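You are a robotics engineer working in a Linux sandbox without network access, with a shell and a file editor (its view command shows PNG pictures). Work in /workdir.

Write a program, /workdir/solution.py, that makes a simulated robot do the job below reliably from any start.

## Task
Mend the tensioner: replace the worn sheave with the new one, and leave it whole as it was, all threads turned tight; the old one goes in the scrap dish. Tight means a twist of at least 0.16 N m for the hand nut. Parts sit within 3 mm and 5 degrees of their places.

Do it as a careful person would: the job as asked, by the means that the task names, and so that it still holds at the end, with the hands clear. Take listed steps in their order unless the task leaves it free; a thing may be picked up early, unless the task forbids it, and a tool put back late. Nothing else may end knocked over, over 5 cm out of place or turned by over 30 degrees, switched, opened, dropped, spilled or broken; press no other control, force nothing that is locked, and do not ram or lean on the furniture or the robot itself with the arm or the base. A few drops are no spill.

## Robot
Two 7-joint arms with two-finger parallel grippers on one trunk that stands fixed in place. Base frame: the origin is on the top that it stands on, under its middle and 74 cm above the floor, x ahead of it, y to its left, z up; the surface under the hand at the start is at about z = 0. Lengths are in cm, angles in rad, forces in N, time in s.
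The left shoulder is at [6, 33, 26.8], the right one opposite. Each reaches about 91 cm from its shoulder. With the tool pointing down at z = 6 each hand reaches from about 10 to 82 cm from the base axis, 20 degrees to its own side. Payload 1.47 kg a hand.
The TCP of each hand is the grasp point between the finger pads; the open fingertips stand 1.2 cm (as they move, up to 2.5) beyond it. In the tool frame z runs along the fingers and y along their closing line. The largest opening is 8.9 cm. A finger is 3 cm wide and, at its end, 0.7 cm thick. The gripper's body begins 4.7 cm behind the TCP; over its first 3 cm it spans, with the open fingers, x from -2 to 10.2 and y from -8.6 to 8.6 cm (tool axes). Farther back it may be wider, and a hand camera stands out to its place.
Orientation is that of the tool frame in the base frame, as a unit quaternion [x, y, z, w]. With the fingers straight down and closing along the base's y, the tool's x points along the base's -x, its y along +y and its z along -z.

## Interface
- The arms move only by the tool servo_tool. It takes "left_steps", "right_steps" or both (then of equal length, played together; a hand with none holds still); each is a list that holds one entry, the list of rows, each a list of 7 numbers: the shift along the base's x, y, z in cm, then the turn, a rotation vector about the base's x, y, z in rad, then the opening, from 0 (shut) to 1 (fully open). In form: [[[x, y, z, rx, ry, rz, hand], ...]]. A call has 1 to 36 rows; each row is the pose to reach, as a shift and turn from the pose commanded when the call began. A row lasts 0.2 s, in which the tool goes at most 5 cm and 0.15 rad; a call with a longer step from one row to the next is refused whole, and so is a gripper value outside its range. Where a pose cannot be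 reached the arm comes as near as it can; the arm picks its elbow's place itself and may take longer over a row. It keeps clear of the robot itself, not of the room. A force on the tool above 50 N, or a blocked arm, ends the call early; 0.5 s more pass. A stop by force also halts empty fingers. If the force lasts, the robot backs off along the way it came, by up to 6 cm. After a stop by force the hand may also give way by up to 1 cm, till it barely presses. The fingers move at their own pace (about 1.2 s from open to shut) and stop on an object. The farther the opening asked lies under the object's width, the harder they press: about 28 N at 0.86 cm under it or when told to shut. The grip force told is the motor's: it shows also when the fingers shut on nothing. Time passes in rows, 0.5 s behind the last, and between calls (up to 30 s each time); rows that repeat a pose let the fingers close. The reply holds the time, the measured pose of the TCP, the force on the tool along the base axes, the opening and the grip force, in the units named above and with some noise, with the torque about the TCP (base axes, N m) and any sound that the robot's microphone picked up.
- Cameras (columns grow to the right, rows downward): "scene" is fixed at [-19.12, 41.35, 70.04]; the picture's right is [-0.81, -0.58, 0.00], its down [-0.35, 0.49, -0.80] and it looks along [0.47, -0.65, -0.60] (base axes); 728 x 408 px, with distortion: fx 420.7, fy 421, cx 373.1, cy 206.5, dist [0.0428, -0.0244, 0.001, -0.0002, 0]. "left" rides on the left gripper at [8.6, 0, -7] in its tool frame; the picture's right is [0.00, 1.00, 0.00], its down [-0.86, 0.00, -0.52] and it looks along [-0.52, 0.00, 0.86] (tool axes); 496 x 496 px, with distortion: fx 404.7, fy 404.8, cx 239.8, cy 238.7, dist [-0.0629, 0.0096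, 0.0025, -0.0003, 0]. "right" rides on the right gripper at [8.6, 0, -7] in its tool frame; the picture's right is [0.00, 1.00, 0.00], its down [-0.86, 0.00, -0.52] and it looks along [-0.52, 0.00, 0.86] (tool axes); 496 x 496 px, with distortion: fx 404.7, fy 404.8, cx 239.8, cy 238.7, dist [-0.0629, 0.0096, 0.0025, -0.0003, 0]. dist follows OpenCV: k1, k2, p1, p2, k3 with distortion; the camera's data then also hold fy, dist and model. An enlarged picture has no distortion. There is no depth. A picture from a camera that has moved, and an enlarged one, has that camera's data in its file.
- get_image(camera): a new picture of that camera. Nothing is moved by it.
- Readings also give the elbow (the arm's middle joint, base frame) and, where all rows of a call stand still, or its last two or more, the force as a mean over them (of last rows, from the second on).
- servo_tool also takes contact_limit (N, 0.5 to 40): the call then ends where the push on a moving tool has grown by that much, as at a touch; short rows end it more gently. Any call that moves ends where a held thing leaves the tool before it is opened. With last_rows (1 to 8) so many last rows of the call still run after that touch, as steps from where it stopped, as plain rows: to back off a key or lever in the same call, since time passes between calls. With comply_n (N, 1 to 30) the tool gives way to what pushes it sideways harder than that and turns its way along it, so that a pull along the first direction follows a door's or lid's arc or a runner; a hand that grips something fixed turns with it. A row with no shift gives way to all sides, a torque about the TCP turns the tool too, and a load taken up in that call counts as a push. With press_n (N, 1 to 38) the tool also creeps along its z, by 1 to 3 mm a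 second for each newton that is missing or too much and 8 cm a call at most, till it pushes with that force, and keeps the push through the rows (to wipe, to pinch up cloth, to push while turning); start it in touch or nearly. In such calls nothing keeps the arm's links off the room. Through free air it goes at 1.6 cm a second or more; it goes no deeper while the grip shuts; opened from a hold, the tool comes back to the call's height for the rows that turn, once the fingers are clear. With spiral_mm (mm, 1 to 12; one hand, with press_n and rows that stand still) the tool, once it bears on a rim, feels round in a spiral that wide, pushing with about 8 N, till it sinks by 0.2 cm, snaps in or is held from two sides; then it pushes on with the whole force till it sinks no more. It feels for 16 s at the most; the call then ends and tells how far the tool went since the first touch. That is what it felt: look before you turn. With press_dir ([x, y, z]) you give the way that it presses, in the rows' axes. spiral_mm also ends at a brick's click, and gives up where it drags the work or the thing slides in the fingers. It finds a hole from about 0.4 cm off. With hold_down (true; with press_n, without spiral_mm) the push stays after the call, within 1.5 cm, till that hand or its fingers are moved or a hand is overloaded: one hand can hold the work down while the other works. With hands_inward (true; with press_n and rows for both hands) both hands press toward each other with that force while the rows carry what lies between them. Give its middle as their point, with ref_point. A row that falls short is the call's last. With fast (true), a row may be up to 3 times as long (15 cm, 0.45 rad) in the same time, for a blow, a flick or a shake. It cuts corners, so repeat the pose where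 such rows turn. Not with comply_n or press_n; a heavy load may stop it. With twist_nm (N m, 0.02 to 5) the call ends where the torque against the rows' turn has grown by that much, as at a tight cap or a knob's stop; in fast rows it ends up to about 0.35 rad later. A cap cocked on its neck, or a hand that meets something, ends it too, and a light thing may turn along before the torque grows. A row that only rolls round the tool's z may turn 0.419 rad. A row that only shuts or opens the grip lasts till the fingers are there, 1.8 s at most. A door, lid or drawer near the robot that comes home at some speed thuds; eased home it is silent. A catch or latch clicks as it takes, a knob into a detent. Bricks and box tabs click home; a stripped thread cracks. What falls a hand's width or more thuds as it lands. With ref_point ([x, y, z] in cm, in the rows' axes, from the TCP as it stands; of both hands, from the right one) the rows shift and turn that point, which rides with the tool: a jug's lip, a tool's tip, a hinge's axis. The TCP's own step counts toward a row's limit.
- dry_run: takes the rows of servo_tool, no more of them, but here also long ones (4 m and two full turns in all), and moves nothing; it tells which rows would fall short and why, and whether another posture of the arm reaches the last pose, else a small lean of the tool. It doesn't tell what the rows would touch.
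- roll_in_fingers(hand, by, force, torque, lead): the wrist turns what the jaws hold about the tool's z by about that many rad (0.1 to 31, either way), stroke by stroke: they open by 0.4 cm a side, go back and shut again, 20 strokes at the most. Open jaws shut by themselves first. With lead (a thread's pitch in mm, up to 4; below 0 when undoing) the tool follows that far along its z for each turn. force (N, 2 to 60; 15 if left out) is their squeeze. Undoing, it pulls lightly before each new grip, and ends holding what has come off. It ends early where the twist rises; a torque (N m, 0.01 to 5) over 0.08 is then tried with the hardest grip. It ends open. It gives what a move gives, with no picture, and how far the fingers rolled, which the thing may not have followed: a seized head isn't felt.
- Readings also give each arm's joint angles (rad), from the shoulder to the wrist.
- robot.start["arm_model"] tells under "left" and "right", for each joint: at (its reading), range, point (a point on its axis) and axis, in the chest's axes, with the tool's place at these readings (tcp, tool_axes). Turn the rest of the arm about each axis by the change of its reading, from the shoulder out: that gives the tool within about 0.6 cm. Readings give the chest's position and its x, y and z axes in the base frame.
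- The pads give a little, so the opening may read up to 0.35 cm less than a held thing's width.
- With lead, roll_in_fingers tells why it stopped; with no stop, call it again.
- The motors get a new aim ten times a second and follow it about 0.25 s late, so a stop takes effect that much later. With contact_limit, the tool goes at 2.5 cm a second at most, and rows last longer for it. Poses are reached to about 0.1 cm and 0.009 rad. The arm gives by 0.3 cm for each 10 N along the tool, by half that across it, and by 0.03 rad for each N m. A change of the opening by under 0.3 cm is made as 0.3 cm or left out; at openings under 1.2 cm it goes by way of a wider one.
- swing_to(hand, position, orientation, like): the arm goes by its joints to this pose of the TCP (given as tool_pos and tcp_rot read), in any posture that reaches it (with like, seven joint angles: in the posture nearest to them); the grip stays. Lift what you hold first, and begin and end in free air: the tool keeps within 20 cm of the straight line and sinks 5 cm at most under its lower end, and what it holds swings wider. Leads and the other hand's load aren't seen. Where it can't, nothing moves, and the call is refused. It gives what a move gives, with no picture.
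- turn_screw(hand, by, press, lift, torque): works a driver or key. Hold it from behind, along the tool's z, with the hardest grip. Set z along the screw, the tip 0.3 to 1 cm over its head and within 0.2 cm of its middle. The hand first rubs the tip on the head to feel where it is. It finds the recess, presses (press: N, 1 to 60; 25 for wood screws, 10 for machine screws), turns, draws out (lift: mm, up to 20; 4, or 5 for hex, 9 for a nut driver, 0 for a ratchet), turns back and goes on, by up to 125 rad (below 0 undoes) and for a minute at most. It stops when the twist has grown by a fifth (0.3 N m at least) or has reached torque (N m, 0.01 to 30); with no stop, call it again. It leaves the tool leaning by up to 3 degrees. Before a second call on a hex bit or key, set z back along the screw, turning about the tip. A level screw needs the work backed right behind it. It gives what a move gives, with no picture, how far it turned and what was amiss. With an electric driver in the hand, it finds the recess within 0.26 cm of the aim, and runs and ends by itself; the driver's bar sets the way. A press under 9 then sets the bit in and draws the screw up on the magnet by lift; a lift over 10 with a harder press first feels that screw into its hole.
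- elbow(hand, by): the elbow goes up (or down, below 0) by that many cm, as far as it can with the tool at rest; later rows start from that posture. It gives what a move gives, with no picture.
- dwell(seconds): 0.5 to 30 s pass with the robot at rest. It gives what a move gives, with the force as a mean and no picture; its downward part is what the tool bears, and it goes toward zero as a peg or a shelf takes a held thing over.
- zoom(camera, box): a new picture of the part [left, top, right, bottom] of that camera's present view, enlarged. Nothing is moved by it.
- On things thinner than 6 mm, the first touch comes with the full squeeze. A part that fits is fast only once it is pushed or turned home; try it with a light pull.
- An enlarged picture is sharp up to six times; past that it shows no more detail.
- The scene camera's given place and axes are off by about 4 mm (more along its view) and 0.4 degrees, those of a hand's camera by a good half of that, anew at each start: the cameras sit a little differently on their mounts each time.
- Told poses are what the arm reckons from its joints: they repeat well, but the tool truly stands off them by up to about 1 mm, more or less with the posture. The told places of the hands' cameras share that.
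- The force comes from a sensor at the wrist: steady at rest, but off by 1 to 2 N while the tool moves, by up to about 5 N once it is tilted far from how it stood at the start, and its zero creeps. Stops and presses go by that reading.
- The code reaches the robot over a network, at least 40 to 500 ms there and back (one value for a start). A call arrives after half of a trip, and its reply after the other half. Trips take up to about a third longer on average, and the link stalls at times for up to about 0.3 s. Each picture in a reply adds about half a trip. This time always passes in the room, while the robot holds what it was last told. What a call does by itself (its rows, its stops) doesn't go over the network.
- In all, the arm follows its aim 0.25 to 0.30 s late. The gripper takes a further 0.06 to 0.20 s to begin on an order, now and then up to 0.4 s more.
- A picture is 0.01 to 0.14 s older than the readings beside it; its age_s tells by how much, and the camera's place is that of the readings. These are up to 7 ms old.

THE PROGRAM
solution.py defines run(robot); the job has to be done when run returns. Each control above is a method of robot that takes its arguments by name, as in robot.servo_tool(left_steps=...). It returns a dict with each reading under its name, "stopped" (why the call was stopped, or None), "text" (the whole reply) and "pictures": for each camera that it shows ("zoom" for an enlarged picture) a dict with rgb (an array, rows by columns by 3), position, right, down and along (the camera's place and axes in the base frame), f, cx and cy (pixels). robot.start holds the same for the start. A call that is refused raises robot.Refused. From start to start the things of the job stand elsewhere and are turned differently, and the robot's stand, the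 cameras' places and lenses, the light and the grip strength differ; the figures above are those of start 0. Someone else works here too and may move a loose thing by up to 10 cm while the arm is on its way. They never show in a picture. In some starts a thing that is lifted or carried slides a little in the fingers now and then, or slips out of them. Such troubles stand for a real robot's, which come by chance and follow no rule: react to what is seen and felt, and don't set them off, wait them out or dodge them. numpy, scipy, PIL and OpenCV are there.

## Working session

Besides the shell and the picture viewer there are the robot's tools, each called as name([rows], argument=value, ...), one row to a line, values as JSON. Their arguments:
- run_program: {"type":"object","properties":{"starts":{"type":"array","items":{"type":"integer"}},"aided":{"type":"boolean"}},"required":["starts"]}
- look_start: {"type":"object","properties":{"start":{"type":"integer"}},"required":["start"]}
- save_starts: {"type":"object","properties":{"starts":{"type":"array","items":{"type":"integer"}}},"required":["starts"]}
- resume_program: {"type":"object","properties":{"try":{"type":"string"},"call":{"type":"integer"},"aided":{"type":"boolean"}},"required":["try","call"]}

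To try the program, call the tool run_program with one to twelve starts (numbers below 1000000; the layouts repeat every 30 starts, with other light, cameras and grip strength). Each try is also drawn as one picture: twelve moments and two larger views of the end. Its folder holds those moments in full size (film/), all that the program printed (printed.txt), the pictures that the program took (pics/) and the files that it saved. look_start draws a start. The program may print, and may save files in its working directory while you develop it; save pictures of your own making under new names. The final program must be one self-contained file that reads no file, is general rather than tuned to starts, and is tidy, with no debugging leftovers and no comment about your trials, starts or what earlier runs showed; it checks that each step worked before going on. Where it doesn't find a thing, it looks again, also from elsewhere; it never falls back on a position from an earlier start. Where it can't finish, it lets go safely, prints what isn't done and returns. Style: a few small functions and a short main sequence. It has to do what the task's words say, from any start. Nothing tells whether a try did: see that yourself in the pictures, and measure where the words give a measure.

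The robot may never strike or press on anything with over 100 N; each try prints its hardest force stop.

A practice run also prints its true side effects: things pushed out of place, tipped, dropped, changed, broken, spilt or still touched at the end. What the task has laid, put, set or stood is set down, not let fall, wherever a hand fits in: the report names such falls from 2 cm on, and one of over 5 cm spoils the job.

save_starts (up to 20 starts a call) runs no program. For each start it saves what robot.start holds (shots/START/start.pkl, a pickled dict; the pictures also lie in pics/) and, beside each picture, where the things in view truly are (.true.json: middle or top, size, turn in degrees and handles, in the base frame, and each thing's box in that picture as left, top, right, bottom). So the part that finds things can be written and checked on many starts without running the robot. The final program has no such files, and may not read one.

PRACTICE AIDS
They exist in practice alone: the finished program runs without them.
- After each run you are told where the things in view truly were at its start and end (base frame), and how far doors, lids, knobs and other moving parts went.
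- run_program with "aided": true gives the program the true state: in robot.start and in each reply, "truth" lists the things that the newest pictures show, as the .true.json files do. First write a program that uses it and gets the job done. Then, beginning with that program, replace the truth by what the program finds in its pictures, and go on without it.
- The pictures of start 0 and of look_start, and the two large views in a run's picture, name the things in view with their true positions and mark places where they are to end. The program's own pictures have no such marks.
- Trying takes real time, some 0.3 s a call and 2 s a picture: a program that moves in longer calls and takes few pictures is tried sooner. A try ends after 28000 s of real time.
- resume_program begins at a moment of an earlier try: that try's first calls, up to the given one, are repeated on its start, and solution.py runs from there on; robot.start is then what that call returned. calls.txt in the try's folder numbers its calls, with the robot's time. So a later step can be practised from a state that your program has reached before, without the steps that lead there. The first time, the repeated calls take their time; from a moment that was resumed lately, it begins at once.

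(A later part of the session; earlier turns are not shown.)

```bash
cd /workdir && cat src/e_job.py
```

```text
# ---------------------------------------------------------------- finding things

LOOKOUT = 42.5
STROKE = 2.3  # the wrist turns the nut this far to either side
TIPPING = 1.15  # the lean that takes a held cap past its balance
RINGS = (NUT, SPACER)  # the parts that may be left standing on their rims by a fall
BACK_LEAN = -0.45  # puts the camera under the tool


def panorama(hand):
    """Pictures all round from where the hand is, taken by turning its wrist."""
    here, pictures = at_height(hand.point, LOOKOUT), []
    hand.opening = FULL_OPENING
    hand.go(here)
    for turn in np.copysign(1, hand.turn()) * np.linspace(2.7, -2.7, 8):
        hand.swing(here, turn)
        pictures.append(hand.picture(WHOLE))
    hand.swing(here, 0.0)
    if hand.table_colour is None:
        hand.table_colour = np.median([picture["rgb"][:200:4, ::4] for picture in pictures], (0, 1, 2))
    views = [View(picture, hand.table_colour, hand.mount_error) for picture in pictures]
    fingers = np.max([view.rgb for view in views], (0, 3)) < 0.5
    fingers[:len(fingers) // 2] = False  # a dark part right under the wrist also stays in its place in the pictures
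    for view in views:
        view.shown = ~ndimage.binary_dilation(fingers, iterations=3)
    return views


def survey(hands):
    views = [view for hand in hands for view in panorama(hand)]
    bench = Bench(views)
    for hand in hands:
        if bench.missing:
            hand.swing(at_height(hand.shoulder, LOOKOUT) + [42, 0, 0], 0.0)
            views += panorama(hand)
            bench = Bench(views)
    if bench.missing:
        raise Stuck("can't find the " + ", nor the ".join(bench.missing))
    return bench


def choose_home(hand, bench):
    """A place for the idle hand: up and out to its own side, as far as the table was seen to be free there."""
    places = at_height(hand.shoulder, LOOKOUT) + 29 * heading(hand.sign * np.linspace(0, 1.4, 8))
    return places[np.flatnonzero(np.r_[True, read(bench.room, places[1:]) > 7])[-1]]


def retire(hand, bench):
    if not hand.resting:
        hand.travel(bench, hand.home, 0.0, 0.0)
        hand.resting = True


def look_round(hand, bench, near):
    """Panoramas from over the free table: near this place first, then from elsewhere, then by the other hand."""
    for looker in (hand, hand.other):
        in_range = (np.abs(span(PLACES - looker.shoulder) - 42) < 13) & (PLACES[:, 0] > 18)
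        places = PLACES[in_range & (read(bench.room, PLACES) > 8)]
        for _ in range(2):
            if len(places):
                lookout = places[span(places - near).argmin()]
                places = places[span(places - lookout) > 20]
                retire(looker.other, bench)
                looker.travel(bench, at_height(lookout, LOOKOUT), 0.0, 0.0)
                yield panorama(looker)


def seek(hand, bench, part):
    for views in look_round(hand, bench, part.place):
        bench.find(views, part)
        if not part.lost:
            return
    raise Stuck(f"can't find the {part.kind.name}")


def seek_dish(hand, bench):
    for views in look_round(hand, bench, bench.dish):
        place = find_dish(views)
        LOG("dish", place)
        if place is not None:
            bench.dish = place
            return
    raise Stuck("can't find the scrap dish")


def calibrate(hand, bench):
    """Looks at the cap from all sides: what turns with the hand is its camera's error, the rest is the axle."""
    cap, over = at_height(bench.axle, STACK[-1][1]), at_height(bench.axle, HIGH)
    hand.travel(bench, over, -2.0, 0.0)
    terms, found = [], []
    for turn in (-2.0, 0.0, 2.0, 1.0, -1.0):
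        hand.swing(over, turn)
        view = hand.look()
        pose = view.measure(CAP, cap, 0.0, 2.0)
        if pose is not None:
            terms.append(np.hstack([np.eye(2), -hand.rotation.as_matrix()[:2, :2]]))
            found.append(pose[:2])
        if len(found) == 3:
            solved = np.linalg.lstsq(np.vstack(terms), np.concatenate(found), rcond=None)[0]
            LOG("calibrate", solved, np.vstack(terms) @ solved - np.concatenate(found))
            bench.axle = at_height(solved, 0.0)
            hand.mount_error = view.axes @ hand.rotation.apply([*solved[2:], 0])
            return
    raise Stuck("can't make out the cap")


# ---------------------------------------------------------------- choosing hands and places

def spots(bench, kind, hand, tilt):
    """The places on the bare table with room for such a part, with the hand's turn at each and a merit."""
    places = PLACES[(span(PLACES - hand.shoulder) < 72) & (span(PLACES) > 24)]
    places = places[bench.room_at(places) > max(kind.radius + 1.5, 4.0)]
    usual = np.clip(hand.usual_turn + np.linspace(-0.8, 0.8, 5), TURNS[0], TURNS[-1])
    turns = SIDEWAYS if tilt > 1 else usual if tilt == kind.tilt else TURNS[::2]
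    turns, _, merit = hand.best_turns(bench, places + kind.grip * UP, tilt, turns)
    awkward = np.maximum(np.abs(span(places - hand.shoulder) - 49) - 12, 0)
    hemmed = np.maximum(16 - read(bench.to_tall, places), 0)
    return places, turns, merit - 0.12 * awkward - 0.08 * hemmed - 0.03 * span(places - bench.axle)


def free_spot(bench, kind, hand, tilt, for_other):
    """A good place and turn to lay the held part, with a low way to it, if need be within the other hand's reach."""
    places, turns, merit = spots(bench, kind, hand, tilt)
    if for_other:
        merit += hand.other.best_turns(bench, places + kind.grip * UP, kind.tilt)[2] - 0.04 * np.abs(places[:, 1])

    def worth(spot):
        return merit[spot] - 0.05 * hand.clear_arc(bench, places[spot], turns[spot], tilt)[0][:, 2].mean()

    best = max(np.argsort(-merit)[:150:6], key=worth)
    LOG("spot", kind.name, places[best], turns[best], merit[best], merit.max())
    return places[best], turns[best]


def choose_worker(hands, bench):
    """The hand that works best at the axle, leaning away from the guard post, and has room to lay parts."""
    merits = []
    low, high = (np.tile(at_height(bench.axle, z), (31, 1)) for z in (6.0, HIGH))
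    for hand in hands:
        turns = wrap(bench.post + np.pi + np.linspace(-1.5, 1.5, 31) - hand.inward(bench.axle))
        leaning = np.minimum(hand.ease(bench, low, turns, LEAN), hand.ease(bench, high, turns, LEAN))
        merit = np.minimum(leaning, 2.0) - 0.4 * np.abs(turns)
        hand.usual_turn = turns[merit.argmax()]
        upright = hand.ease(bench, high, np.linspace(-STROKE, STROKE, 31), 0.0).min()
        room = np.sort(spots(bench, SHEAVE, hand, LEAN)[2])[-150:].mean()
        merits.append(merit.max() + 2 * min(upright, 2.0) + room)
        LOG("worker", hand.side, hand.usual_turn, leaning[merit.argmax()], merit.max(), upright, room, merits[-1])
    worker = hands[np.argmax(merits)]
    worker.other.usual_turn = 0.0
    return worker


def suits(hand, bench, kind, place):
    """Whether this hand, not the other, is to handle such a part at this place."""
    own, others = (each.best_turn(bench, kind, place)[1] for each in (hand, hand.other))
    LOG("suits", hand.side, place, own, others)
    return own > 1 or own > others - 1


# ---------------------------------------------------------------- taking and laying

def grasp(hand, part):
    """Comes down from just over a part and shuts on it."""
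    grip = part.place + part.kind.grip * UP
    hand.go(grip, step=0.25, contact_limit=4)
    LOG("grasp", hand.point - grip, hand.force, hand.reply["stopped"])
    if hand.point[2] < grip[2] + 0.3:
        hand.set_opening(part.kind.width - 1.2)
    LOG("shut", hand.width, hand.point - grip, hand.force)
    if not hand.holds(part.kind):
        let_go(hand, part)
        raise Retry(f"the fingers missed the {part.kind.name}")
    hand.grip, hand.sounds = hand.point[2] - part.place[2], ""


def let_go(hand, part):
    hand.load = None
    hand.set_opening(part.kind.width + 1.2)
    hand.rise(3.0, 1.0)


def turns_for(hand, part):
    """The turns at which the fingers fit a part."""
    if part.kind is not LINK:
        return TURNS
    turns = wrap(part.yaw + np.array([0, np.pi]) - hand.inward(part.place))
    return turns[np.abs(turns) < 2.6]


def take_up(hand, bench, part):
    """Picks a part up from the table, once a close look has found it right under the hand and the right way up."""
    kind = part.kind
    for _ in range(6):
        hand.opening = kind.width + 1.6
        turn = hand.best_turn(bench, kind, part.place, turns_for(hand, part))[0]
        hand.travel(bench, part.place + (kind.grip + 3.2) * UP, turn, kind.tilt)
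        view = hand.look()
        place, way = lie_of_cap(view, part.place) if kind is CAP else (part.place, UP)
        if way[2] < 1:
            tip_cap(hand, bench, part, place, way)
            continue
        pose = view.measure(kind, part.place, hand.azimuth + np.pi, 2.0)
        if pose is None:
            break
        error = span(pose[:3] - part.place) + (kind is LINK) * 10 * abs(wrap(pose[3] - hand.azimuth - np.pi))
        part.place, part.yaw, part.strayed = pose[:3], pose[3], False
        if error < 0.6 and kind is NUT and collar_up(view, part.place):
            tip_nut(hand, bench, part)
        elif error < 0.6:
            return pick(hand, bench, part)
    part.lost = True
    raise Retry(f"the {kind.name} isn't where it was")


def pick(hand, bench, part):
    part.lost = True
    grasp(hand, part)
    hand.load, part.lost = part, False
    bench.loose.remove(part)


def tip_cap(hand, bench, cap, place, way):
    """Gives a fallen cap a quarter turn: the tool takes it upright and sets it down leaning far over."""
    turn = hand.turn()
    if way[2] == 0:
        turn = wrap(bearing(-way) - hand.inward(place))
        if abs(turn) > 2.5 or hand.ease(bench, place[None], turn, 0.0)[0] < 0:
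            turn = wrap(turn + np.pi)
    LOG("tip over", place, way, turn)
    cap.place = place - 0.7 * heading(hand.inward(place) + turn)
    hand.travel(bench, cap.place + 3.2 * UP, turn, 0.0)
    pick(hand, bench, cap)
    park(hand, bench, cap, TIPPING)


def tip_nut(hand, bench, nut):
    """Turns an upside-down nut over by way of its rim; or moves it to where the tool can lean back for that."""
    turns, ease, _ = hand.best_turns(bench, nut.place[None] + NUT.grip * UP, -LEAN)
    LOG("tip nut", nut.place, turns, ease)
    if ease[0] < 0.5:
        pick(hand, bench, nut)
        return park(hand, bench, nut, -LEAN)
    hand.travel(bench, nut.place + 3.2 * UP, turns[0], -LEAN)
    pick(hand, bench, nut)
    park(hand, bench, nut, np.pi / 2 - LEAN)
    hand.opening = NUT.width + 3
    hand.travel(bench, nut.place - 1.4 * heading(hand.azimuth) + 4 * UP, hand.turn(), 0.0)
    feel_for(hand, bench, nut)


def untried(turns, tried, apart=0.4):
    return np.abs(np.sin(turns[:, None] - tried)).min(1, initial=1) > apart


def approach(hand, bench, part):
    """The turn and tilt that best get at a strayed part, other than those that have been tried."""
    turns = turns_for(hand, part)
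    # A ring on its rim is squared to the fingers by a miss, and then fits them at right angles to that.
    fresh = untried(turns, part.tried[-1:], 0.98) if part.kind in RINGS else untried(turns, part.tried)
    turns = turns[fresh] if fresh.any() else turns
    choices = []
    for tilt in (BACK_LEAN, 0.0, LEAN, 0.9):
        turn, _, merit = hand.best_turns(bench, part.place[None] + part.kind.grip * UP, tilt, turns)
        choices.append((merit[0] - 0.7 * (tilt != part.kind.tilt), turn[0], tilt))
    LOG("approach", np.array(choices).ravel())
    return max(choices)[1:]


def feel_for(hand, bench, part):
    """Goes down round a part till the fingers touch what it lies on, and moves it to the free table."""
    hand.go(at_height(hand.point, part.place[2] - 2), step=0.2, contact_limit=3)
    LOG("felt", hand.point, hand.force)
    part.place = hand.point + (0.15 - part.kind.grip) * UP
    pick(hand, bench, part)
    if hand.rise(2.0, 0.3, contact_limit=12):
        part.lost = True
        leave(hand, bench, part, part.place[2])
        raise Retry(f"the {part.kind.name} is caught")
    tipping = np.copysign(LEAN, 0.3 - hand.tilt) * (part.kind in RINGS)  # lays it flat if it stood on its rim
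    park(hand, bench, part, hand.tilt + tipping)


def rim_grip(hand, bench, sheave):
    """The point, turn and tilt at which to take a sheave by its rim, off its middle; leaning back if there is room."""
    tilts = np.repeat([BACK_LEAN, 0.0, -BACK_LEAN], len(TURNS))
    azimuths = hand.inward(sheave.place) + np.tile(TURNS, 3)
    points = sheave.place + np.copysign(2.9, tilts)[:, None] * heading(azimuths)
    turns = azimuths - hand.inward(points)
    ease = hand.ease(bench, points, turns, tilts, spread=2.2)
    merit = np.minimum(ease, 3) - 0.6 * np.abs(turns) + 4 * ((tilts < 0) & (ease > 0.7))
    best = np.argmax(merit + 3 * untried(turns, sheave.tried[:-1]))
    sheave.tried[-1] = turns[best]
    LOG("rim grip", points[best], turns[best], tilts[best], ease[best])
    return points[best], turns[best], tilts[best]


def turn_over(hand, bench, sheave):
    """Stands an upturned sheave on its rim, past its balance, so that it tips hub up; or moves it to more room."""
    point, turn, tilt = rim_grip(hand, bench, sheave)
    hand.opening, held = FULL_OPENING, Part(UPTURNED, sheave.place)
    hand.travel(bench, point + 3 * UP, turn, tilt, contact_limit=6)
    hand.go(point - 0.95 * UP, step=0.2, contact_limit=4)  # wide open, the fingers are shorter
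    LOG("rim", hand.point, hand.force)
    hand.set_opening(UPTURNED.width - 1.2)
    LOG("rim shut", hand.width, hand.force)
    if not hand.holds(UPTURNED):
        return let_go(hand, held)
    hand.load, hand.grip = held, UPTURNED.grip if tilt < 0 else hand.point[2]
    park(hand, bench, held, UPTURNED.tilt if tilt < 0 else tilt)
    bench.loose.remove(held)
    sheave.place, sheave.tried = held.place, []


def lie_of(hand, part):
    """How a strayed part under the hand lies: its kind, and its pose, or None if it can't be made out."""
    view, readings = hand.look(WHOLE if part.kind.radius > 4 else NEAR), []
    for kind in (SHEAVE, UPTURNED) if part.kind is SHEAVE else (part.kind,):
        for lift in (0.0, 1.0):
            pose = view.measure(kind, part.place + lift * UP, hand.azimuth + np.pi, 2.0)
            lie = (part.kind, None) if pose is None else (kind, pose + np.r_[view.excess, 0])
            readings.append((view.match - 0.1 * (kind is UPTURNED), lie))
    return max(readings, key=lambda reading: reading[0])[1]


def rescue(hand, bench, part):
    """Picks up a strayed part: as usual if it lies flat and free, or else by way of a better place."""
    turn, tilt = approach(hand, bench, part)
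    plain = tilt == part.kind.tilt and part.place[2] == 0 and not part.tried
    part.tried.append(turn)
    hand.opening, part.lost = part.kind.width + 1.4, True
    hand.travel(bench, part.place + (part.kind.radius + 5) * UP, turn, tilt, contact_limit=6)
    hand.go(part.place + (part.kind.grip + 3.2) * UP, step=0.4, contact_limit=3)
    kind, pose = lie_of(hand, part)
    if kind is UPTURNED:
        part.place = at_height(pose, 0.0)
        turn_over(hand, bench, part)
        raise Retry("the sheave lay hub down")
    if not (plain and (kind is CAP or pose is not None and abs(pose[2]) < 0.5)):
        if pose is not None:
            rotation = attitude(pose[3] + np.pi, tilt) if kind is LINK else hand.rotation
            hand.go(at_height(pose, hand.point[2]), rotation, 0.5, contact_limit=6)
        feel_for(hand, bench, part)
    take_up(hand, bench, part)


def lower(hand, bench, place, turn, tilt):
    """Lowers the held part till it touches. Gives whether that was at this place's height."""
    hand.travel(bench, place + (hand.grip + LOW) * UP, turn, tilt)
    touched = hand.go(place + (hand.grip - 1.2) * UP, step=0.15, contact_limit=3)
    LOG("laid", hand.foot - place, hand.force, hand.width, touched)
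    if not touched:
        raise Retry("there is nothing to lay it on")
    return hand.foot[2] < place[2] + (2.0 if hand.load.strayed else 0.9)


def leave(hand, bench, part, z):
    part.place, part.yaw, part.strayed = at_height(hand.point, z), hand.azimuth + np.pi, False
    bench.loose.add(part)
    let_go(hand, part)


def park(hand, bench, part, tilt=None, for_other=False):
    """Sets the held part down on the table; at a second place if something is in the way at the first."""
    tilt = hand.tilt if tilt is None else tilt
    for _ in range(2):
        place, turn = free_spot(bench, part.kind, hand, tilt, for_other)
        bench.shunned.append(place)
        part.lost = not lower(hand, bench, place, turn, tilt)
        if not part.lost:
            bench.shunned.pop()
            break
    leave(hand, bench, part, 0.0)


def hand_over(hand, bench, part):
    park(hand, bench, part, for_other=True)


def in_dish(view, part):
    """Whether the dish's red shows all round a sheave."""
    masks = np.dstack([tinted(RED)(view), view.shown]).astype(np.float32)
    red, shown = np.nansum(view.round_about(masks, part.place + UP, 5.5), 0)
    LOG("in dish", red, shown)
    return red > 0.6 * shown


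def scrap(hand, bench, part):
    """Sets the held sheave in the dish, by way of the table and the other hand if that is out of reach."""
    floor = at_height(bench.dish, DISH_FLOOR)
    if not suits(hand, bench, SHEAVE, floor):
        hand_over(hand, bench, part)
        return carry(hand.other, bench, part, scrap)
    if lower(hand, bench, floor, hand.best_turn(bench, SHEAVE, floor)[0], LEAN):
        leave(hand, bench, part, DISH_FLOOR)
        hand.rise(12.0, 3.0)
        if in_dish(hand.look(WHOLE), part):
            return
    else:
        park(hand, bench, part)
    seek_dish(hand, bench)
    raise Retry("the scrap dish isn't where it was")


def put_aside(hand, bench, part):
    (scrap if part.worn else park)(hand, bench, part)


# ---------------------------------------------------------------- work at the axle

def spin(hand, turns, **options):
    """Turns the gripped nut in long strokes of the wrist; turns above 0 undo it. Ends with the fingers open."""
    left, end = abs(turns) * 2 * np.pi, np.copysign(STROKE, turns)
    while True:
        stroke = min(abs(end - hand.turn()), left)
        stopped = hand.roll(np.copysign(stroke, turns), PITCH, **options)
        LOG("stroke", stroke, hand.foot, hand.force, hand.reading("wrist_torque"), hand.reading("joint angles")[6])
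        hand.set_opening(NUT.width + 0.8)
        left -= stroke
        if stopped or left < 1:
            return hand.roll(hand.usual_turn - hand.turn())
        hand.roll(-end - hand.turn())
        hand.set_opening(NUT.width - 0.9)


def unscrew(hand, nut):
    spin(hand, THREAD / PITCH + 0.5)
    for _ in range(5):
        hand.go(nut.seat + (THREAD + NUT.grip - 0.15) * UP, attitude(hand.azimuth, 0.0), 0.2)
        hand.roll_in_fingers(-4 * np.pi)
        LOG("unscrew", hand.point, hand.width)
        if hand.holds(NUT):
            return
    raise Stuck("the nut doesn't come off")


def tighten(hand, nut):
    hand.load = None
    spin(hand, 0.8 - THREAD / PITCH, twist_nm=0.12)
    for _ in range(4):
        hand.go(nut.seat + (NUT.grip + 0.3) * UP, attitude(hand.azimuth, 0.0), 0.2)
        stopped = hand.roll_in_fingers(4 * np.pi, torque=TORQUE)
        LOG("screw", hand.point, hand.width)
        if stopped:
            break
    let_go(hand, nut)
    pose = hand.look().measure(NUT, nut.seat, 0.0, 1.0)
    if "torque" not in str(stopped) or pose is None or span(pose[:3] - nut.seat) > 0.3:
        raise Retry("the nut isn't down and tight")


def press_home(hand, cap):
    """Pushes the cap with the shut finger tips till it snaps on."""
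    let_go(hand, cap)
    hand.set_opening(0.0)
    hand.go(cap.seat + (CAP.height - 0.3) * UP, step=0.15, contact_limit=4)
    for _ in range(12):
        if "snap" in hand.sounds or hand.force[2] > 38:
            break
        hand.rise(-0.3, 0.1)
        LOG("press", hand.point, hand.force)
    hand.rise(4.0, 0.5)
    if "snap" not in hand.sounds:
        raise Retry("the cap didn't snap on")


def axle_turn(hand, bench, part):
    return wrap(bench.post + np.pi - hand.inward(part.seat)) if part.kind is LINK else hand.usual_turn


def look_on_axle(hand, bench, part):
    """A view of the topmost part and its pose. One that has fallen may be caught at the stud's foot."""
    kind, places, options = part.kind, [part.seat] * 3, {}
    if part.lost:
        places[0], options = at_height(part.seat, max(part.seat[2], STUD_FOOT)), {"contact_limit": 6}
    for place, aside in zip(places, (0.0, 0.25, -0.25)):
        hand.travel(bench, place + (kind.grip + 2.5) * UP, axle_turn(hand, bench, part) + aside, kind.tilt, **options)
        view = hand.look()
        pose = view.measure(kind, place, bench.post, 0.45)
        if pose is not None and (place is part.seat or abs(view.excess[2]) < 0.6):
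            return view, pose
    part.lost = True
    raise Retry(f"the {kind.name} isn't on the axle")


def inspect(hand, bench, part):
    """Measures the topmost part from just above, and sees whether it is the worn sheave."""
    kind, (view, pose) = part.kind, look_on_axle(hand, bench, part)
    if kind is LINK:
        bench.post = pose[3]
        part.seat = at_height(bench.axle, part.seat[2]) + POST_GAP / 2 * heading(bench.post)
        hand.go(at_height(part.seat, hand.point[2]), attitude(bench.post + np.pi, 0.0))
    if kind is SHEAVE:
        bench.hubs.append(pose[:3])
        hand.mount_error = hand.mount_error - view.axes @ view.excess
        redness = np.nanpercentile(view.round_about(view.rgb, pose[:3] + 0.9 * UP, 4.05)[:, 0], 70)
        LOG("colour", redness)
        bench.sound_red = max(bench.sound_red, redness)
        part.worn = part.worn or not part.lost and redness < 0.78 * bench.sound_red
    part.place, part.lost = pose[:3] if kind.tilt else part.seat, False


def take_off(hand, bench, part):
    """Lifts the topmost part off the axle."""
    kind = part.kind
    hand.opening, bench.top = kind.width + 1.2, part.seat[2] + kind.height
    inspect(hand, bench, part)
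    grasp(hand, part)
    if kind is NUT:
        unscrew(hand, part)
    hand.load = part
    if kind is CAP:
        hand.rise(1.8, 0.1)
    if hand.rise(STUD_TOP + 0.8 - hand.foot[2], 0.3, contact_limit=15):
        let_go(hand, part)
        raise Retry(f"the {kind.name} catches on the axle")
    LOG("lifted", hand.foot, hand.force, hand.width)
    part.mounted, bench.top = False, part.seat[2]


def pose_in_hand(hand, part):
    """The held part's pose. If it seems to have slid it is to be taken afresh, but not twice running."""
    view, gripped = hand.look(), np.r_[hand.foot, hand.azimuth + np.pi]
    pose = view.measure(part.kind, gripped[:3], gripped[3], 0.0)
    as_gripped = pose is not None and abs(view.excess[2]) < 0.45
    part.doubted = not as_gripped and not part.doubted
    if part.doubted:
        raise Retry(f"the {part.kind.name} has slid in the fingers")
    return pose if as_gripped else gripped


def slide_down(hand, part, z):
    """Lowers the held part along the axle to this height, feeling for the way where it catches."""
    for _ in range(3):
        hand.go(at_height(hand.point, z + hand.grip - 0.7), step=0.2, contact_limit=6)
        LOG("lower", hand.foot, hand.force, hand.reply["stopped"])
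        if hand.foot[2] < z + 0.4:
            return
        hand.rows([np.zeros(6)] * 3, press_n=5, spiral_mm=3, press_dir=[0, 0, -1])
        LOG("spiral", hand.foot, hand.force)
    raise Retry(f"the {part.kind.name} doesn't go down the axle")


def put_on(hand, bench, part):
    """Brings the held part to its seat and makes it fast."""
    kind = part.kind
    if kind.tilt:
        part.seat = at_height(np.median(bench.hubs, 0), part.seat[2])
    hand.travel(bench, at_height(part.seat, STUD_TOP + 1.2 + hand.grip), axle_turn(hand, bench, part), kind.tilt)
    pose = pose_in_hand(hand, part)
    righting = Rotation.from_rotvec((kind is LINK) * (bench.post - pose[3]) * UP)
    over = at_height(part.seat, STUD_TOP + 0.3) + righting.apply(hand.point - pose[:3])
    hand.go(over, righting * hand.rotation, 0.25)
    slide_down(hand, part, part.seat[2] + THREAD * (kind is NUT))
    part.mounted, bench.top = True, part.seat[2] + kind.height
    {NUT: tighten, CAP: press_home}.get(kind, let_go)(hand, part)


# ---------------------------------------------------------------- the job

def withdraw(hand, bench):
    """Goes up gently: a little, or clear of the stud where the hand is at the axle."""
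    at_axle = span(hand.point - bench.axle) < 4
    hand.rise(max(at_axle * (STUD_TOP + 1.2 - hand.foot[2]), 1.0), 0.5, contact_limit=15)


def recover(hand, bench, part):
    """After trouble: notes where a part that got away is to be looked for, and frees the hand."""
    slipped = hand.load and hand.empty
    if slipped or part.lost and part.mounted:
        part.mounted, part.lost, part.tried = slipped and span(hand.point - part.seat) < 5, True, []
        if not part.mounted:
            part.place, bench.top = at_height(hand.point, 0.0), part.seat[2]
            bench.loose.add(part)
        let_go(hand, hand.load or part)
    withdraw(hand, bench)


def carry(hand, bench, part, deliver):
    """Gets a part and delivers it, starting afresh whenever that goes wrong."""
    for attempt in range(14):
        try:
            if attempt:
                recover(hand, bench, part)
            if hand.load:
                park(hand, bench, hand.load)
            if part.lost and not part.mounted:
                seek(hand, bench, part)
            if not part.mounted and not suits(hand, bench, part.kind, part.place):
                carry(hand.other, bench, part, hand_over)
            retire(hand.other, bench)
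            (take_off if part.mounted else rescue if part.strayed else take_up)(hand, bench, part)
            return deliver(hand, bench, part)
        except Retry as trouble:
            print(f"Trying again: {trouble}.")
            LOG("RETRY", str(trouble), hand.point)
    raise Stuck(f"the {part.kind.name} can't be brought to its place")


def strip(hand, bench):
    """Takes parts off till the worn sheave is in the dish. Gives them in the order in which they came off."""
    parts = []
    for kind, z in reversed(STACK):
        seat = at_height(bench.axle, z) + (kind is LINK) * POST_GAP / 2 * heading(bench.post)
        parts.append(Part(kind, seat, seat, mounted=True))
        carry(hand, bench, parts[-1], put_aside)
        if parts[-1].worn:
            return parts
    raise Stuck("no sheave looks worn")


def mend(hands, bench):
    spare = Part(SHEAVE, bench.spare)
    bench.loose.add(spare)
    for hand in hands:
        hand.home = choose_home(hand, bench)
        if hand.sign * np.sin(bench.post) > 0.9:  # the wall behind the tensioner runs along this arm: elbow in
            hand.twist, hand.leeway = -0.3 * hand.sign, 0.25
    hand = choose_worker(hands, bench)
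    retire(hand.other, bench)
    calibrate(hand, bench)
    *kept, worn = strip(hand, bench)
    spare.seat = worn.seat
    for part in [spare, *reversed(kept)]:
        carry(hand, bench, part, put_on)
    retire(hand, bench)


def give_up(hands, bench):
    """Sets down what is held, takes the hands clear as far as that can be done, and tells what is left."""
    for hand in hands:
        try:
            if hand.load:
                withdraw(hand, bench)
                park(hand, bench, hand.load)
            retire(hand, bench)
        except (Retry, hand.robot.Refused) as trouble:
            print(f"The {hand.side} hand isn't clear: {trouble}.")
    left = sorted(part.kind.name for part in bench.loose if not part.worn)
    if left:
        print(f"Still to go on the axle: {', '.join(left)}.")


def run(robot):
    hands, bench = [Hand(robot, "left"), Hand(robot, "right")], None
    hands[0].other, hands[1].other = hands[::-1]
    try:
        bench = survey(hands)
        mend(hands, bench)
        print("The tensioner is mended and the worn sheave is in the scrap dish.")
    except (Stuck, Retry, robot.Refused) as trouble:
        print(f"Not done, the tensioner isn't mended: {trouble}.")
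        if bench:
            give_up(hands, bench)
```

```bash
cd /workdir && cat src/a_head.py src/d_hand.py src/z_dev.py
```

```text
"""Mend the tensioner: strip it down to the worn sheave, scrap that, and build it up with the new one.

Lengths are in cm and angles in rad, in the base frame. A part's position is the middle of its foot.
"""
from contextlib import suppress
from dataclasses import dataclass, field

import cv2
import numpy as np
from scipy import ndimage
from scipy.optimize import least_squares
from scipy.spatial.transform import Rotation, Slerp

UP = np.array([0.0, 0.0, 1.0])


def wrap(angle):
    return (angle + np.pi) % (2 * np.pi) - np.pi


def heading(angle):
    return np.stack([np.cos(angle), np.sin(angle), 0 * angle], -1)


def bearing(vector):
    return np.arctan2(vector[..., 1], vector[..., 0])


def span(vector):
    """Length of a vector as seen from above."""
    return np.hypot(vector[..., 0], vector[..., 1])


def at_height(point, z):
    return np.array([point[0], point[1], z])


CIRCLE = heading(np.linspace(0, 2 * np.pi, 48, endpoint=False))


# ---------------------------------------------------------------- the parts

# Weights of log red, green and blue that fall from a part to what lies round it.
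LIGHT, DARK = (0.33, 0.33, 0.33), (-0.33, -0.33, -0.33)
YELLOW, OLIVE, BLUE = (-0.4, 1.3, -0.8), (-0.52, 1.3, -0.8), (-0.7, 0.0, 0.7)
# Ranges of hue, of saturation and of brightness beside the table's.
ORANGE, RUST = ((15, 42), (0.45, 1), (0.9, 9)), ((12, 42), (0.4, 1), (0.6, 9))
LEMON, BRASS = ((44, 68), (0.4, 1), (1.1, 9)), ((34, 68), (0.4, 1), (0.6, 9))
RED, NAVY = ((-12, 10), (0.4, 1), (0.7, 9)), ((200, 232), (0.4, 1), (0.7, 9))
BLACK, SHADED_LEMON = ((0, 360), (0, 1), (0, 0.45)), ((32, 68), (0.45, 1), (0.25, 9))


def edges(points, normals, low, high, tint):
    """An upright wall as rows of: x, y, outward normal, lowest and highest z, colour weights."""
    return np.hstack([points, normals, np.tile([low, high, *tint], (len(points), 1))])


def circle(radius, low, high, tint):
    return edges(radius * CIRCLE[:, :2], CIRCLE[:, :2], low, high, tint)


def oblong(length, width, low, high, tint):
    sides = [((x, s * width / 2), (0, s)) for s in (-1, 1) for x in np.linspace(-0.47, 0.47, 20) * length]
    ends = [((s * length / 2, y), (s, 0)) for s in (-1, 1) for y in np.linspace(-0.4, 0.4, 12) * width]
    return edges(*map(np.array, zip(*sides, *ends)), low, high, tint)


@dataclass(eq=False)
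class Kind:
    name: str
    height: float
    radius: float  # of the room that it takes up
    width: float  # between the fingers
    grip: float  # height of the finger tips above its foot
    tilt: float  # lean of the tool that holds it
    colour: tuple
    outline: np.ndarray


LEAN = 0.62  # lets the fingers go down beside the axle with the palm clear of its top
CAP = Kind("cap", 1.6, 0.8, 1.6, 0.25, 0.0, BRASS, circle(0.8, 0.05, 1.42, YELLOW))
CAP_PROFILE = [(0.62, 0.8), (0.8, 0.62), (0.8, -0.8), (0.42, -0.8)]  # radius and height from its middle, hole last
NUT = Kind("nut", 1.4, 1.7, 3.4, 0.3, 0.0, BLACK, circle(1.65, 0.45, 1.4, DARK))
LINK = Kind("link", 0.8, 4.6, 2.8, 0.15, 0.0, NAVY, oblong(8.8, 2.8, 0.0, 0.8, BLUE))
SPACER = Kind("spacer", 0.9, 1.1, 2.2, 0.15, LEAN, BRASS, np.vstack([
    circle(1.1, 0.85, 0.9, OLIVE), circle(0.74, 0.9, 0.9, DARK)]))
BALL_RACE = np.vstack([circle(0.885, 1.8, 1.8, LIGHT), circle(1.21, 1.8, 1.8, DARK)])
SHEAVE = Kind("sheave", 1.8, 4.5, 3.4, 1.05, LEAN, RUST, np.vstack([BALL_RACE, circle(3.62, 0.9, 0.9, DARK)]))
# A sheave that has fallen hub down. It is held by its rim and stood on it, so it takes more room.
UPTURNED = Kind("sheave", 1.8, 7.5, 8.55, 5.3, 1.45, RUST, np.vstack([BALL_RACE, circle(3.62, 1.8, 1.8, DARK)]))

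# The tensioner from its base up, with the height of each part's foot.
STACK = [(SHEAVE, 2.2), (SPACER, 4.0), (SHEAVE, 4.9), (SPACER, 6.7), (SHEAVE, 7.6), (SPACER, 9.4),
         (SHEAVE, 10.3), (LINK, 12.1), (NUT, 13.0), (CAP, 14.5)]
STUD_FOOT, STUD_TOP, POST_TOP = 12.1, 15.4, 13.5  # of the axle's threaded end and of the guard post
POST_GAP = 5.6  # from the axle to the guard post
THREAD, PITCH = 0.75, 0.125  # the nut's way along its thread, in all and in one turn
TORQUE = 0.24  # N m
DISH_FLOOR = 0.4


@dataclass(eq=False)
class Part:
    kind: Kind
    place: np.ndarray  # where it was last known to be
    seat: np.ndarray = None  # where it belongs
    yaw: float = 0.0
    mounted: bool = False
    worn: bool = False
    lost: bool = False  # whether it has to be looked for
    strayed: bool = False  # whether it came to where it lies by a fall or by someone else's hand
    tried: list = field(default_factory=list)  # the turns at which the hand has gone for it there
    doubted: bool = False  # whether it seemed to have slid in the fingers at the last look


class Stuck(Exception):
    """The job can't go on."""


class Retry(Exception):
    """This part has to be taken afresh."""



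# ---------------------------------------------------------------- moving

WHOLE, NEAR = [0, 0, 496, 496], [100, 160, 380, 440]  # boxes of a hand's picture
FULL_OPENING, FINGER_TIP, TOOL_LENGTH = 8.9, 2.52, 27.5
UPPER_ARM_LENGTH, FOREARM_LENGTH = 29.8, 35.1
HIGH, LOW = 18.5, 3.3  # the least heights for an empty hand on its way, and for a carried part's foot
FREE_AIR = 35.0  # a height that is above all things
TURNS = np.linspace(-2.2, 2.2, 23)
SIDEWAYS = np.array([-1.4, 1.4])  # the turns at which the wrist lets the tool lean far over
# Balls (x, y, z, radius) in the tool's frame that cover the fingers, the palm, the camera and the body.
BALLS = np.array([(x, side * y, z, radius) for side in (-1, 1) for x, y, z, radius in (
    (0, 2.5, 1.5, 1.0), (0, 4, -2.5, 2.2), (0, 3.5, -7, 3.5), (8, 2.5, -8, 2.5), (0, 5, -25, 5.5))]
    + [(0, 0, -12, 5.5), (0, 0, -18, 5.5), (0, 0, -25, 6)])
FOREARM = np.array([(0, 6), (12, 7), (24, 7)])  # the same for the forearm: distance from the wrist, radius


def attitude(azimuth, tilt):
    """The tool pointing down, its top leant by tilt toward the azimuth, its camera on the far side."""
    return Rotation.from_euler("ZY", np.stack(np.broadcast_arrays(azimuth, tilt + np.pi), -1))


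def pinch(tilt):
    """The point in the tool's frame that is on a held part's axis, level with the fingers' lowest edge."""
    side, inset = np.copysign(1, tilt), np.interp(np.abs(tilt), [0, LEAN], [1.5, 0.18])
    return np.stack([side * (inset * np.cos(tilt) - 1.5), 0 * side, FINGER_TIP + side * inset * np.sin(tilt)], -1)


class Hand:
    """One arm. Its point is the pinch point; its turn is its azimuth counted from the way to its shoulder."""

    def __init__(self, robot, side):
        self.robot, self.side, self.reply, self.other = robot, side, robot.start, None
        self.sign = 1 if side == "left" else -1
        self.shoulder = np.array([6.0, 33.0 * self.sign, 26.8])
        self.opening, self.tilt, self.usual_turn = FULL_OPENING, 0.0, 0.4 * self.sign
        self.table_colour, self.mount_error = None, np.zeros(3)
        self.load, self.grip = None, 0.0  # the part that it holds, and how far its point is above that part's foot
        self.home, self.resting, self.sounds = None, False, ""
        self.twist, self.leeway = 0.0, 0.5  # the middle and half the width of the upper arm's allowed twist

    def reading(self, name):
        return np.array(self.reply[f"{self.side}_{name}"])

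    rotation = property(lambda self: Rotation.from_quat(self.reading("tcp_rot")))
    point = property(lambda self: self.reading("tool_pos") + self.rotation.apply(pinch(self.tilt)))
    foot = property(lambda self: self.point - self.grip * UP)
    azimuth = property(lambda self: bearing(self.rotation.apply([0, 1, 0])) - np.pi / 2)
    joints = property(lambda self: self.reading("joint angles"))
    width = property(lambda self: float(self.reading("gripper_width")))
    force = property(lambda self: self.reading("contact_force"))
    empty = property(lambda self: self.width < self.opening + 0.4)

    def inward(self, points):
        return bearing(self.shoulder - points)

    def turn(self):
        wrist = self.sign * self.joints[6] if self.tilt == 0 else 0.0
        return wrist + wrap(self.azimuth - self.inward(self.point) - wrist)

    def rows(self, rows, **options):
        """Plays rows of shift and turn. Gives the reason if they were cut short."""
        steps = [[*map(float, row), self.opening / FULL_OPENING] for row in rows]
        self.reply = self.robot.servo_tool(**{f"{self.side}_steps": [steps]}, **options)
        self.resting, self.sounds = False, self.sounds + str(self.reply.get("heard", ""))
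        if self.load and self.empty:
            raise Retry(f"the {self.load.kind.name} slipped out of the fingers")
        return self.reply["stopped"]

    def follow(self, places, rotations, step, **options):
        """Takes the TCP through these poses, in rows of at most step cm."""
        places = np.vstack([self.reading("tool_pos"), places])
        rotations = Rotation.from_quat(np.vstack([self.reading("tcp_rot"), rotations.as_quat()]))
        counts = np.maximum(np.linalg.norm(np.diff(places, axis=0), axis=1) / step,
                            (rotations[1:] * rotations[:-1].inv()).magnitude() / 0.13).astype(int) + 1
        knots = np.arange(len(places))
        times = np.concatenate([knot + np.arange(1, count + 1) / count for knot, count in zip(knots, counts)])
        for first in range(0, len(times), 36):
            some = times[first:first + 36]
            aims = np.transpose([np.interp(some, knots, each) for each in places.T])
            turns = (Slerp(knots, rotations)(some) * self.rotation.inv()).as_rotvec()
            if self.rows(np.hstack([aims - self.reading("tool_pos"), turns]), **options):
                break
            if np.linalg.norm(aims[-1] - self.reading("tool_pos")) > 1.5 or "out of reach" in self.reply["text"]:
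                return "out of reach"
        return self.reply["stopped"]

    def go(self, point, rotation=None, step=3.0, **options):
        """Takes the pinch point straight there."""
        rotation = self.rotation if rotation is None else rotation
        return self.follow(point - rotation.apply(pinch(self.tilt)), rotation, step, **options)

    def rise(self, by, step, **options):
        return self.go(self.point + by * UP, step=step, **options)

    def roll(self, angle, pitch=0.0, **options):
        """Turns the upright tool about its own axis, rising by the pitch with each turn."""
        done = np.linspace(0, angle, int(abs(angle) / 0.4) + 2)[1:, None]
        return self.rows(done * [0, 0, pitch / (2 * np.pi), 0, 0, 1], **options)

    def roll_in_fingers(self, angle, **options):
        """Screws the nut between the fingers in by the robot's short strokes. Gives the reason if it stopped."""
        self.reply = self.robot.roll_in_fingers(
            hand=self.side, by=angle, force=30, lead=float(np.copysign(10 * PITCH, angle)), **options)
        self.opening = NUT.width - 1.2 if self.holds(NUT) else self.width
        return self.reply["stopped"]

    def set_opening(self, opening):
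        self.opening = float(np.clip(opening, 0, FULL_OPENING))
        self.rows([np.zeros(6)])

    def holds(self, kind):
        return abs(self.width - kind.width) < 0.4

    def arc(self, point, turn, tilt):
        """Points, turns and tilts of a way from here to this pose on which the wrist goes round the shoulder."""
        ends, tilts = np.array([self.point, point]) - self.shoulder, np.array([self.tilt, tilt])
        outwards = bearing(ends) + [self.turn(), turn]
        wrists = ends - TOOL_LENGTH * np.sin(tilts)[:, None] * heading(outwards)
        first, last = np.transpose([span(wrists), bearing(wrists), ends[:, 2], outwards, tilts])
        count = int(np.max(np.abs(last - first) * [0.4, 22, 0, 8, 8])) + 2
        reach, angle, z, outwards, tilts = np.linspace(first, last, count).T
        wrists = reach[:, None] * heading(angle) + z[:, None] * UP
        points = wrists + TOOL_LENGTH * np.sin(tilts)[:, None] * heading(outwards)
        return self.shoulder + points, outwards - bearing(points), tilts

    def clear_arc(self, bench, point, turn, tilt):
        """The arc to this pose with each point at the lowest height that is clear, so that a load can't fall far."""
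        points, turns, tilts = self.arc(point, turn, tilt)
        if read(bench.to_tall, points).min() < 1:  # past the table that was seen there may be a wall
            from_ends = np.minimum(span(points - points[0]), span(points - points[-1]))
            points += np.clip(span(points - self.shoulder) - 45, 0, from_ends)[:, None] * heading(self.inward(points))
        points[:, 2] = self.grip + LOW if self.load else np.maximum(points[:, 2], HIGH)
        lifts = np.arange(0, 29, 1.5)[:, None]
        ease = self.ease(bench, (points + lifts[..., None] * UP).reshape(-1, 3),
                         np.tile(turns, len(lifts)), np.tile(tilts, len(lifts)), passing=True)
        merit = np.minimum(ease, 1).reshape(len(lifts), -1) - 0.02 * lifts
        points[:, 2] += ndimage.maximum_filter1d(lifts[merit.argmax(0), 0], 3)
        return points, turns, tilts

    def sweep(self, points, turns, tilts):
        """Takes the pinch point through these poses, in pieces between which the arm's posture is put right."""
        rotations, self.tilt = attitude(self.inward(points) + turns, tilts), round(float(tilts[-1]), 6)
        places = points - rotations.apply(pinch(tilts))
        for piece in np.array_split(np.arange(len(points)), 1 + int(len(points) / 12 + np.ptp(turns) / 0.7)):
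            stopped = self.follow(places[piece], rotations[piece], 3.2)
            if stopped:
                return stopped
            self.straighten()

    def swing(self, point, turn):
        return self.sweep(*self.arc(point, turn, 0.0))

    def posture(self, flange, along):
        """For the tool at these flanges: points of the forearm, and how far the arm is inside its range."""
        inward = heading(self.inward(flange))
        back = inward - along * (inward * along).sum(1, keepdims=True)
        wrist = flange + 7.6 * back / np.linalg.norm(back, axis=1, keepdims=True)
        reach, rise = span(wrist - self.shoulder), wrist[:, 2] - self.shoulder[2]
        stretch = np.hypot(reach, rise)
        at_wrist = (stretch ** 2 + FOREARM_LENGTH ** 2 - UPPER_ARM_LENGTH ** 2) / (2 * FOREARM_LENGTH * stretch)
        slope = np.arccos(np.minimum(at_wrist, 1)) - np.arctan2(rise, reach)
        forearm = np.cos(slope)[:, None] * inward + np.sin(slope)[:, None] * UP
        bend = np.arctan2(-along[:, 2], -(along * inward).sum(1)) - slope - 0.22 + np.abs(np.cross(along, inward)[:, 2])
        spare = 63.5 - np.hypot(reach, np.maximum(rise, 20))
        slack = np.min([spare + 1, 10 * spare, (stretch - 18) / 4, 5 * bend], 0)
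        return wrist[:, None] + FOREARM[:, :1] * forearm[:, None], slack

    def ease(self, bench, points, turns, tilts, passing=False, spread=0.0):
        """By how many cm each pose is clear of the things and inside the arm's range, to work or to pass there.

        The spread is how much farther out than usual each finger stands.
        """
        axes = attitude(self.inward(points) + turns, tilts).as_matrix()
        balls = BALLS[:, :3] + np.sign(BALLS[:, :3]) * [0, spread, 0]
        balls = points[:, None] + (balls - pinch(tilts).reshape(-1, 1, 3)) @ axes.swapaxes(1, 2)
        forearm, slack = self.posture(balls[:, -1], axes[:, :, 2])
        balls = np.concatenate([balls, forearm, (points - self.grip * UP)[:, None]], 1)
        widths = np.r_[np.zeros(len(BALLS) + len(FOREARM)), self.load.kind.radius if passing and self.load else -99]
        other_arm = np.linspace(self.other.shoulder + [2, 0, 0], self.other.home, 3)
        clear = bench.clearance(balls, widths, 10 * (passing and not self.load), other_arm, points + 999 * passing)
        return np.min([(clear - np.r_[BALLS[:, 3], FOREARM[:, 1], 0]).min(1), forearm[:, 0, 2] - 7, slack], 0)

    def best_turns(self, bench, points, tilt, turns=TURNS):
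        """For each point the best of these turns, its ease, and a merit that also counts how usual it is."""
        ease = np.array([self.ease(bench, points, turn, tilt) for turn in turns])
        merit = np.minimum(ease, 3) - 0.6 * np.abs(turns - self.usual_turn)[:, None]
        return turns[merit.argmax(0)], ease[merit.argmax(0), np.arange(len(points))], merit.max(0)

    def best_turn(self, bench, kind, place, turns=TURNS):
        """The turn at which to hold such a part at this place, and its ease."""
        return [values[0] for values in self.best_turns(bench, place[None] + kind.grip * UP, kind.tilt, turns)[:2]]

    def take_posture(self, like):
        """Swings the arm to the posture nearest to these joint angles that leaves the tool where it is."""
        with suppress(self.robot.Refused):
            self.reply = self.robot.swing_to(hand=self.side, position=self.reading("tool_pos").tolist(),
                                             orientation=self.reading("tcp_rot").tolist(), like=np.array(like).tolist())

    def straighten(self):
        """The arm twists as the tool moves. This undoes that: by small steps, or in free air if it has flipped over."""
        for _ in range(4):
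            excess = self.joints[2] - self.twist
            if abs(excess) > self.leeway and abs(self.joints[2]) < 1.5:
                self.take_posture(self.joints + np.clip(excess, -0.5, 0.5) * np.array([1, 0, -1, 0, 0, 0, 0]))
        if abs(self.joints[2]) >= 1.5 or abs(self.joints[4]) > 2.2:
            here = self.point
            LOG("flipped", here, self.joints)
            self.rise(max(FREE_AIR - here[2], 0), 3.0)
            self.take_posture([-self.sign * bearing(here - self.shoulder), 0, 0, 2, 0, 1.3, self.sign * self.turn()])
            self.go(here)

    def travel(self, bench, point, turn, tilt, **options):
        """Goes up, across by a clear arc, and down to the point; the options are for the way down."""
        if span(point - self.point) > 3 or abs(turn - self.turn()) > 0.3 or tilt != self.tilt:
            way = self.clear_arc(bench, point, turn, tilt)
            LOG("travel", self.side, point, turn, tilt, way[0][:, 2].round().astype(int), self.reading("joint angles"))
            if self.sweep(*way):
                raise Retry(f"the {self.side} arm was stopped on its way")
        stopped = self.go(point, attitude(self.inward(point) + turn, tilt), 0.5 if options else 2.0, **options)
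        if stopped or np.linalg.norm(self.point - point) > 1:
            raise Retry(f"the {self.side} hand fell short")

    def picture(self, box):
        return self.robot.zoom(camera=self.side, box=box)["pictures"]["zoom"]

    def look(self, box=NEAR):
        return View(self.picture(box), self.table_colour, self.mount_error)


# ======== development only
import pickle, os, time, traceback, json
from PIL import Image
np.set_printoptions(precision=2, suppress=True, linewidth=220)
_DEV = {'n': 0, 'ims': [], 'f': None, 'clock': 0, 't0': time.time()}
def LOG(*a, view=None, item=None):
    a = [round(float(x), 2) if isinstance(x, (float, np.floating)) else (x[:70] if isinstance(x, str) else x) for x in a]
    print(f"[{_DEV['n']} {_DEV['clock']:.0f}s {time.time()-_DEV['t0']:.0f}r]", *a, file=_DEV['f'], flush=True)
    if view is not None:
        im = (view.rgb * 110).clip(0, 255).astype(np.uint8); size = 260
        q = view.project(view.trace(*item)[0]); c = (q.min(0) + q.max(0)) / 2; h = max(np.ptp(q, axis=0).max() * .7, 20)
        k = size / (2 * h); M = np.array([[k, 0, size / 2 - k * c[0]], [0, k, size / 2 - k * c[1]]])
        im = cv2.warpAffine(im, M, (size, size), flags=cv2.INTER_CUBIC)
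        for x in q:
            x = M @ np.r_[x, 1]
            if np.abs(x).max() < 1e4: cv2.circle(im, (int(x[0] * 16), int(x[1] * 16)), 14, (0, 255, 0), -1, cv2.LINE_AA, 4)
        cv2.putText(im, f"{_DEV['n']} {a[1]} {a[3]}", (3, 14), 0, .45, (255, 255, 255), 1)
        _DEV['ims'].append(im)
class _Tape:
    """records replies; replays those of an earlier try up to a call"""
    def __init__(s, robot, tape=None):
        s.robot, s.Refused, s.old, s.tape = robot, robot.Refused, tape or [], []
        s.start = s.old[0] if s.old else robot.start
        s.tape.append(s.pack(s.start))
    def pack(s, r):
        r = dict(r); r['pictures'] = {k: {**p, 'rgb': p['rgb'] if p['rgb'].ndim == 1 else cv2.imencode('.png', p['rgb'])[1].ravel()} for k, p in r.get('pictures', {}).items()}
        return r
    def __getattr__(s, name):
        def call(**k):
            _DEV['n'] += 1
            if _DEV['n'] < len(s.old):
                r = dict(s.old[_DEV['n']]); assert r['_name'] == name, (name, r['_name'], _DEV['n'])
                r['pictures'] = {a: {**p, 'rgb': cv2.imdecode(p['rgb'], 1)} for a, p in r['pictures'].items()}
            else:
                r = getattr(s.robot, name)(**k); r['_name'] = name; r['_args'] = k
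            s.tape.append(s.pack(r)); _DEV['clock'] = r.get('clock', _DEV['clock'])
            odd = [l for l in r['text'].split('\n') if not l.startswith(('left_', 'right_', 'chest', 'clock')) and 'allow a turn' not in l and 'as much as was asked' not in l]
            if odd and name != 'zoom': print(f"[{_DEV['n']}]   >>", ' | '.join(odd)[:260], file=_DEV['f'], flush=True)
            return r
        return call
_run = run
def run(robot):
    _DEV['f'] = open('log.txt', 'w')
    old = None
    if REPLAY: old = pickle.load(open(f'/workdir/{REPLAY[0]}/tape.pkl', 'rb'))[:REPLAY[1] + 1]
    t = _Tape(robot, old)
    try: _run(t)
    except Exception: traceback.print_exc(file=_DEV['f']); print('CRASH', traceback.format_exc()[-300:])
    _DEV['f'].flush()
    pickle.dump(t.tape, open('tape.pkl', 'wb'))
    ims = _DEV['ims']
    if ims:
        while len(ims) % 7: ims.append(ims[0] * 0)
        Image.fromarray(np.vstack([np.hstack(ims[i:i + 7]) for i in range(0, len(ims), 7)])).save('fits.png')
```

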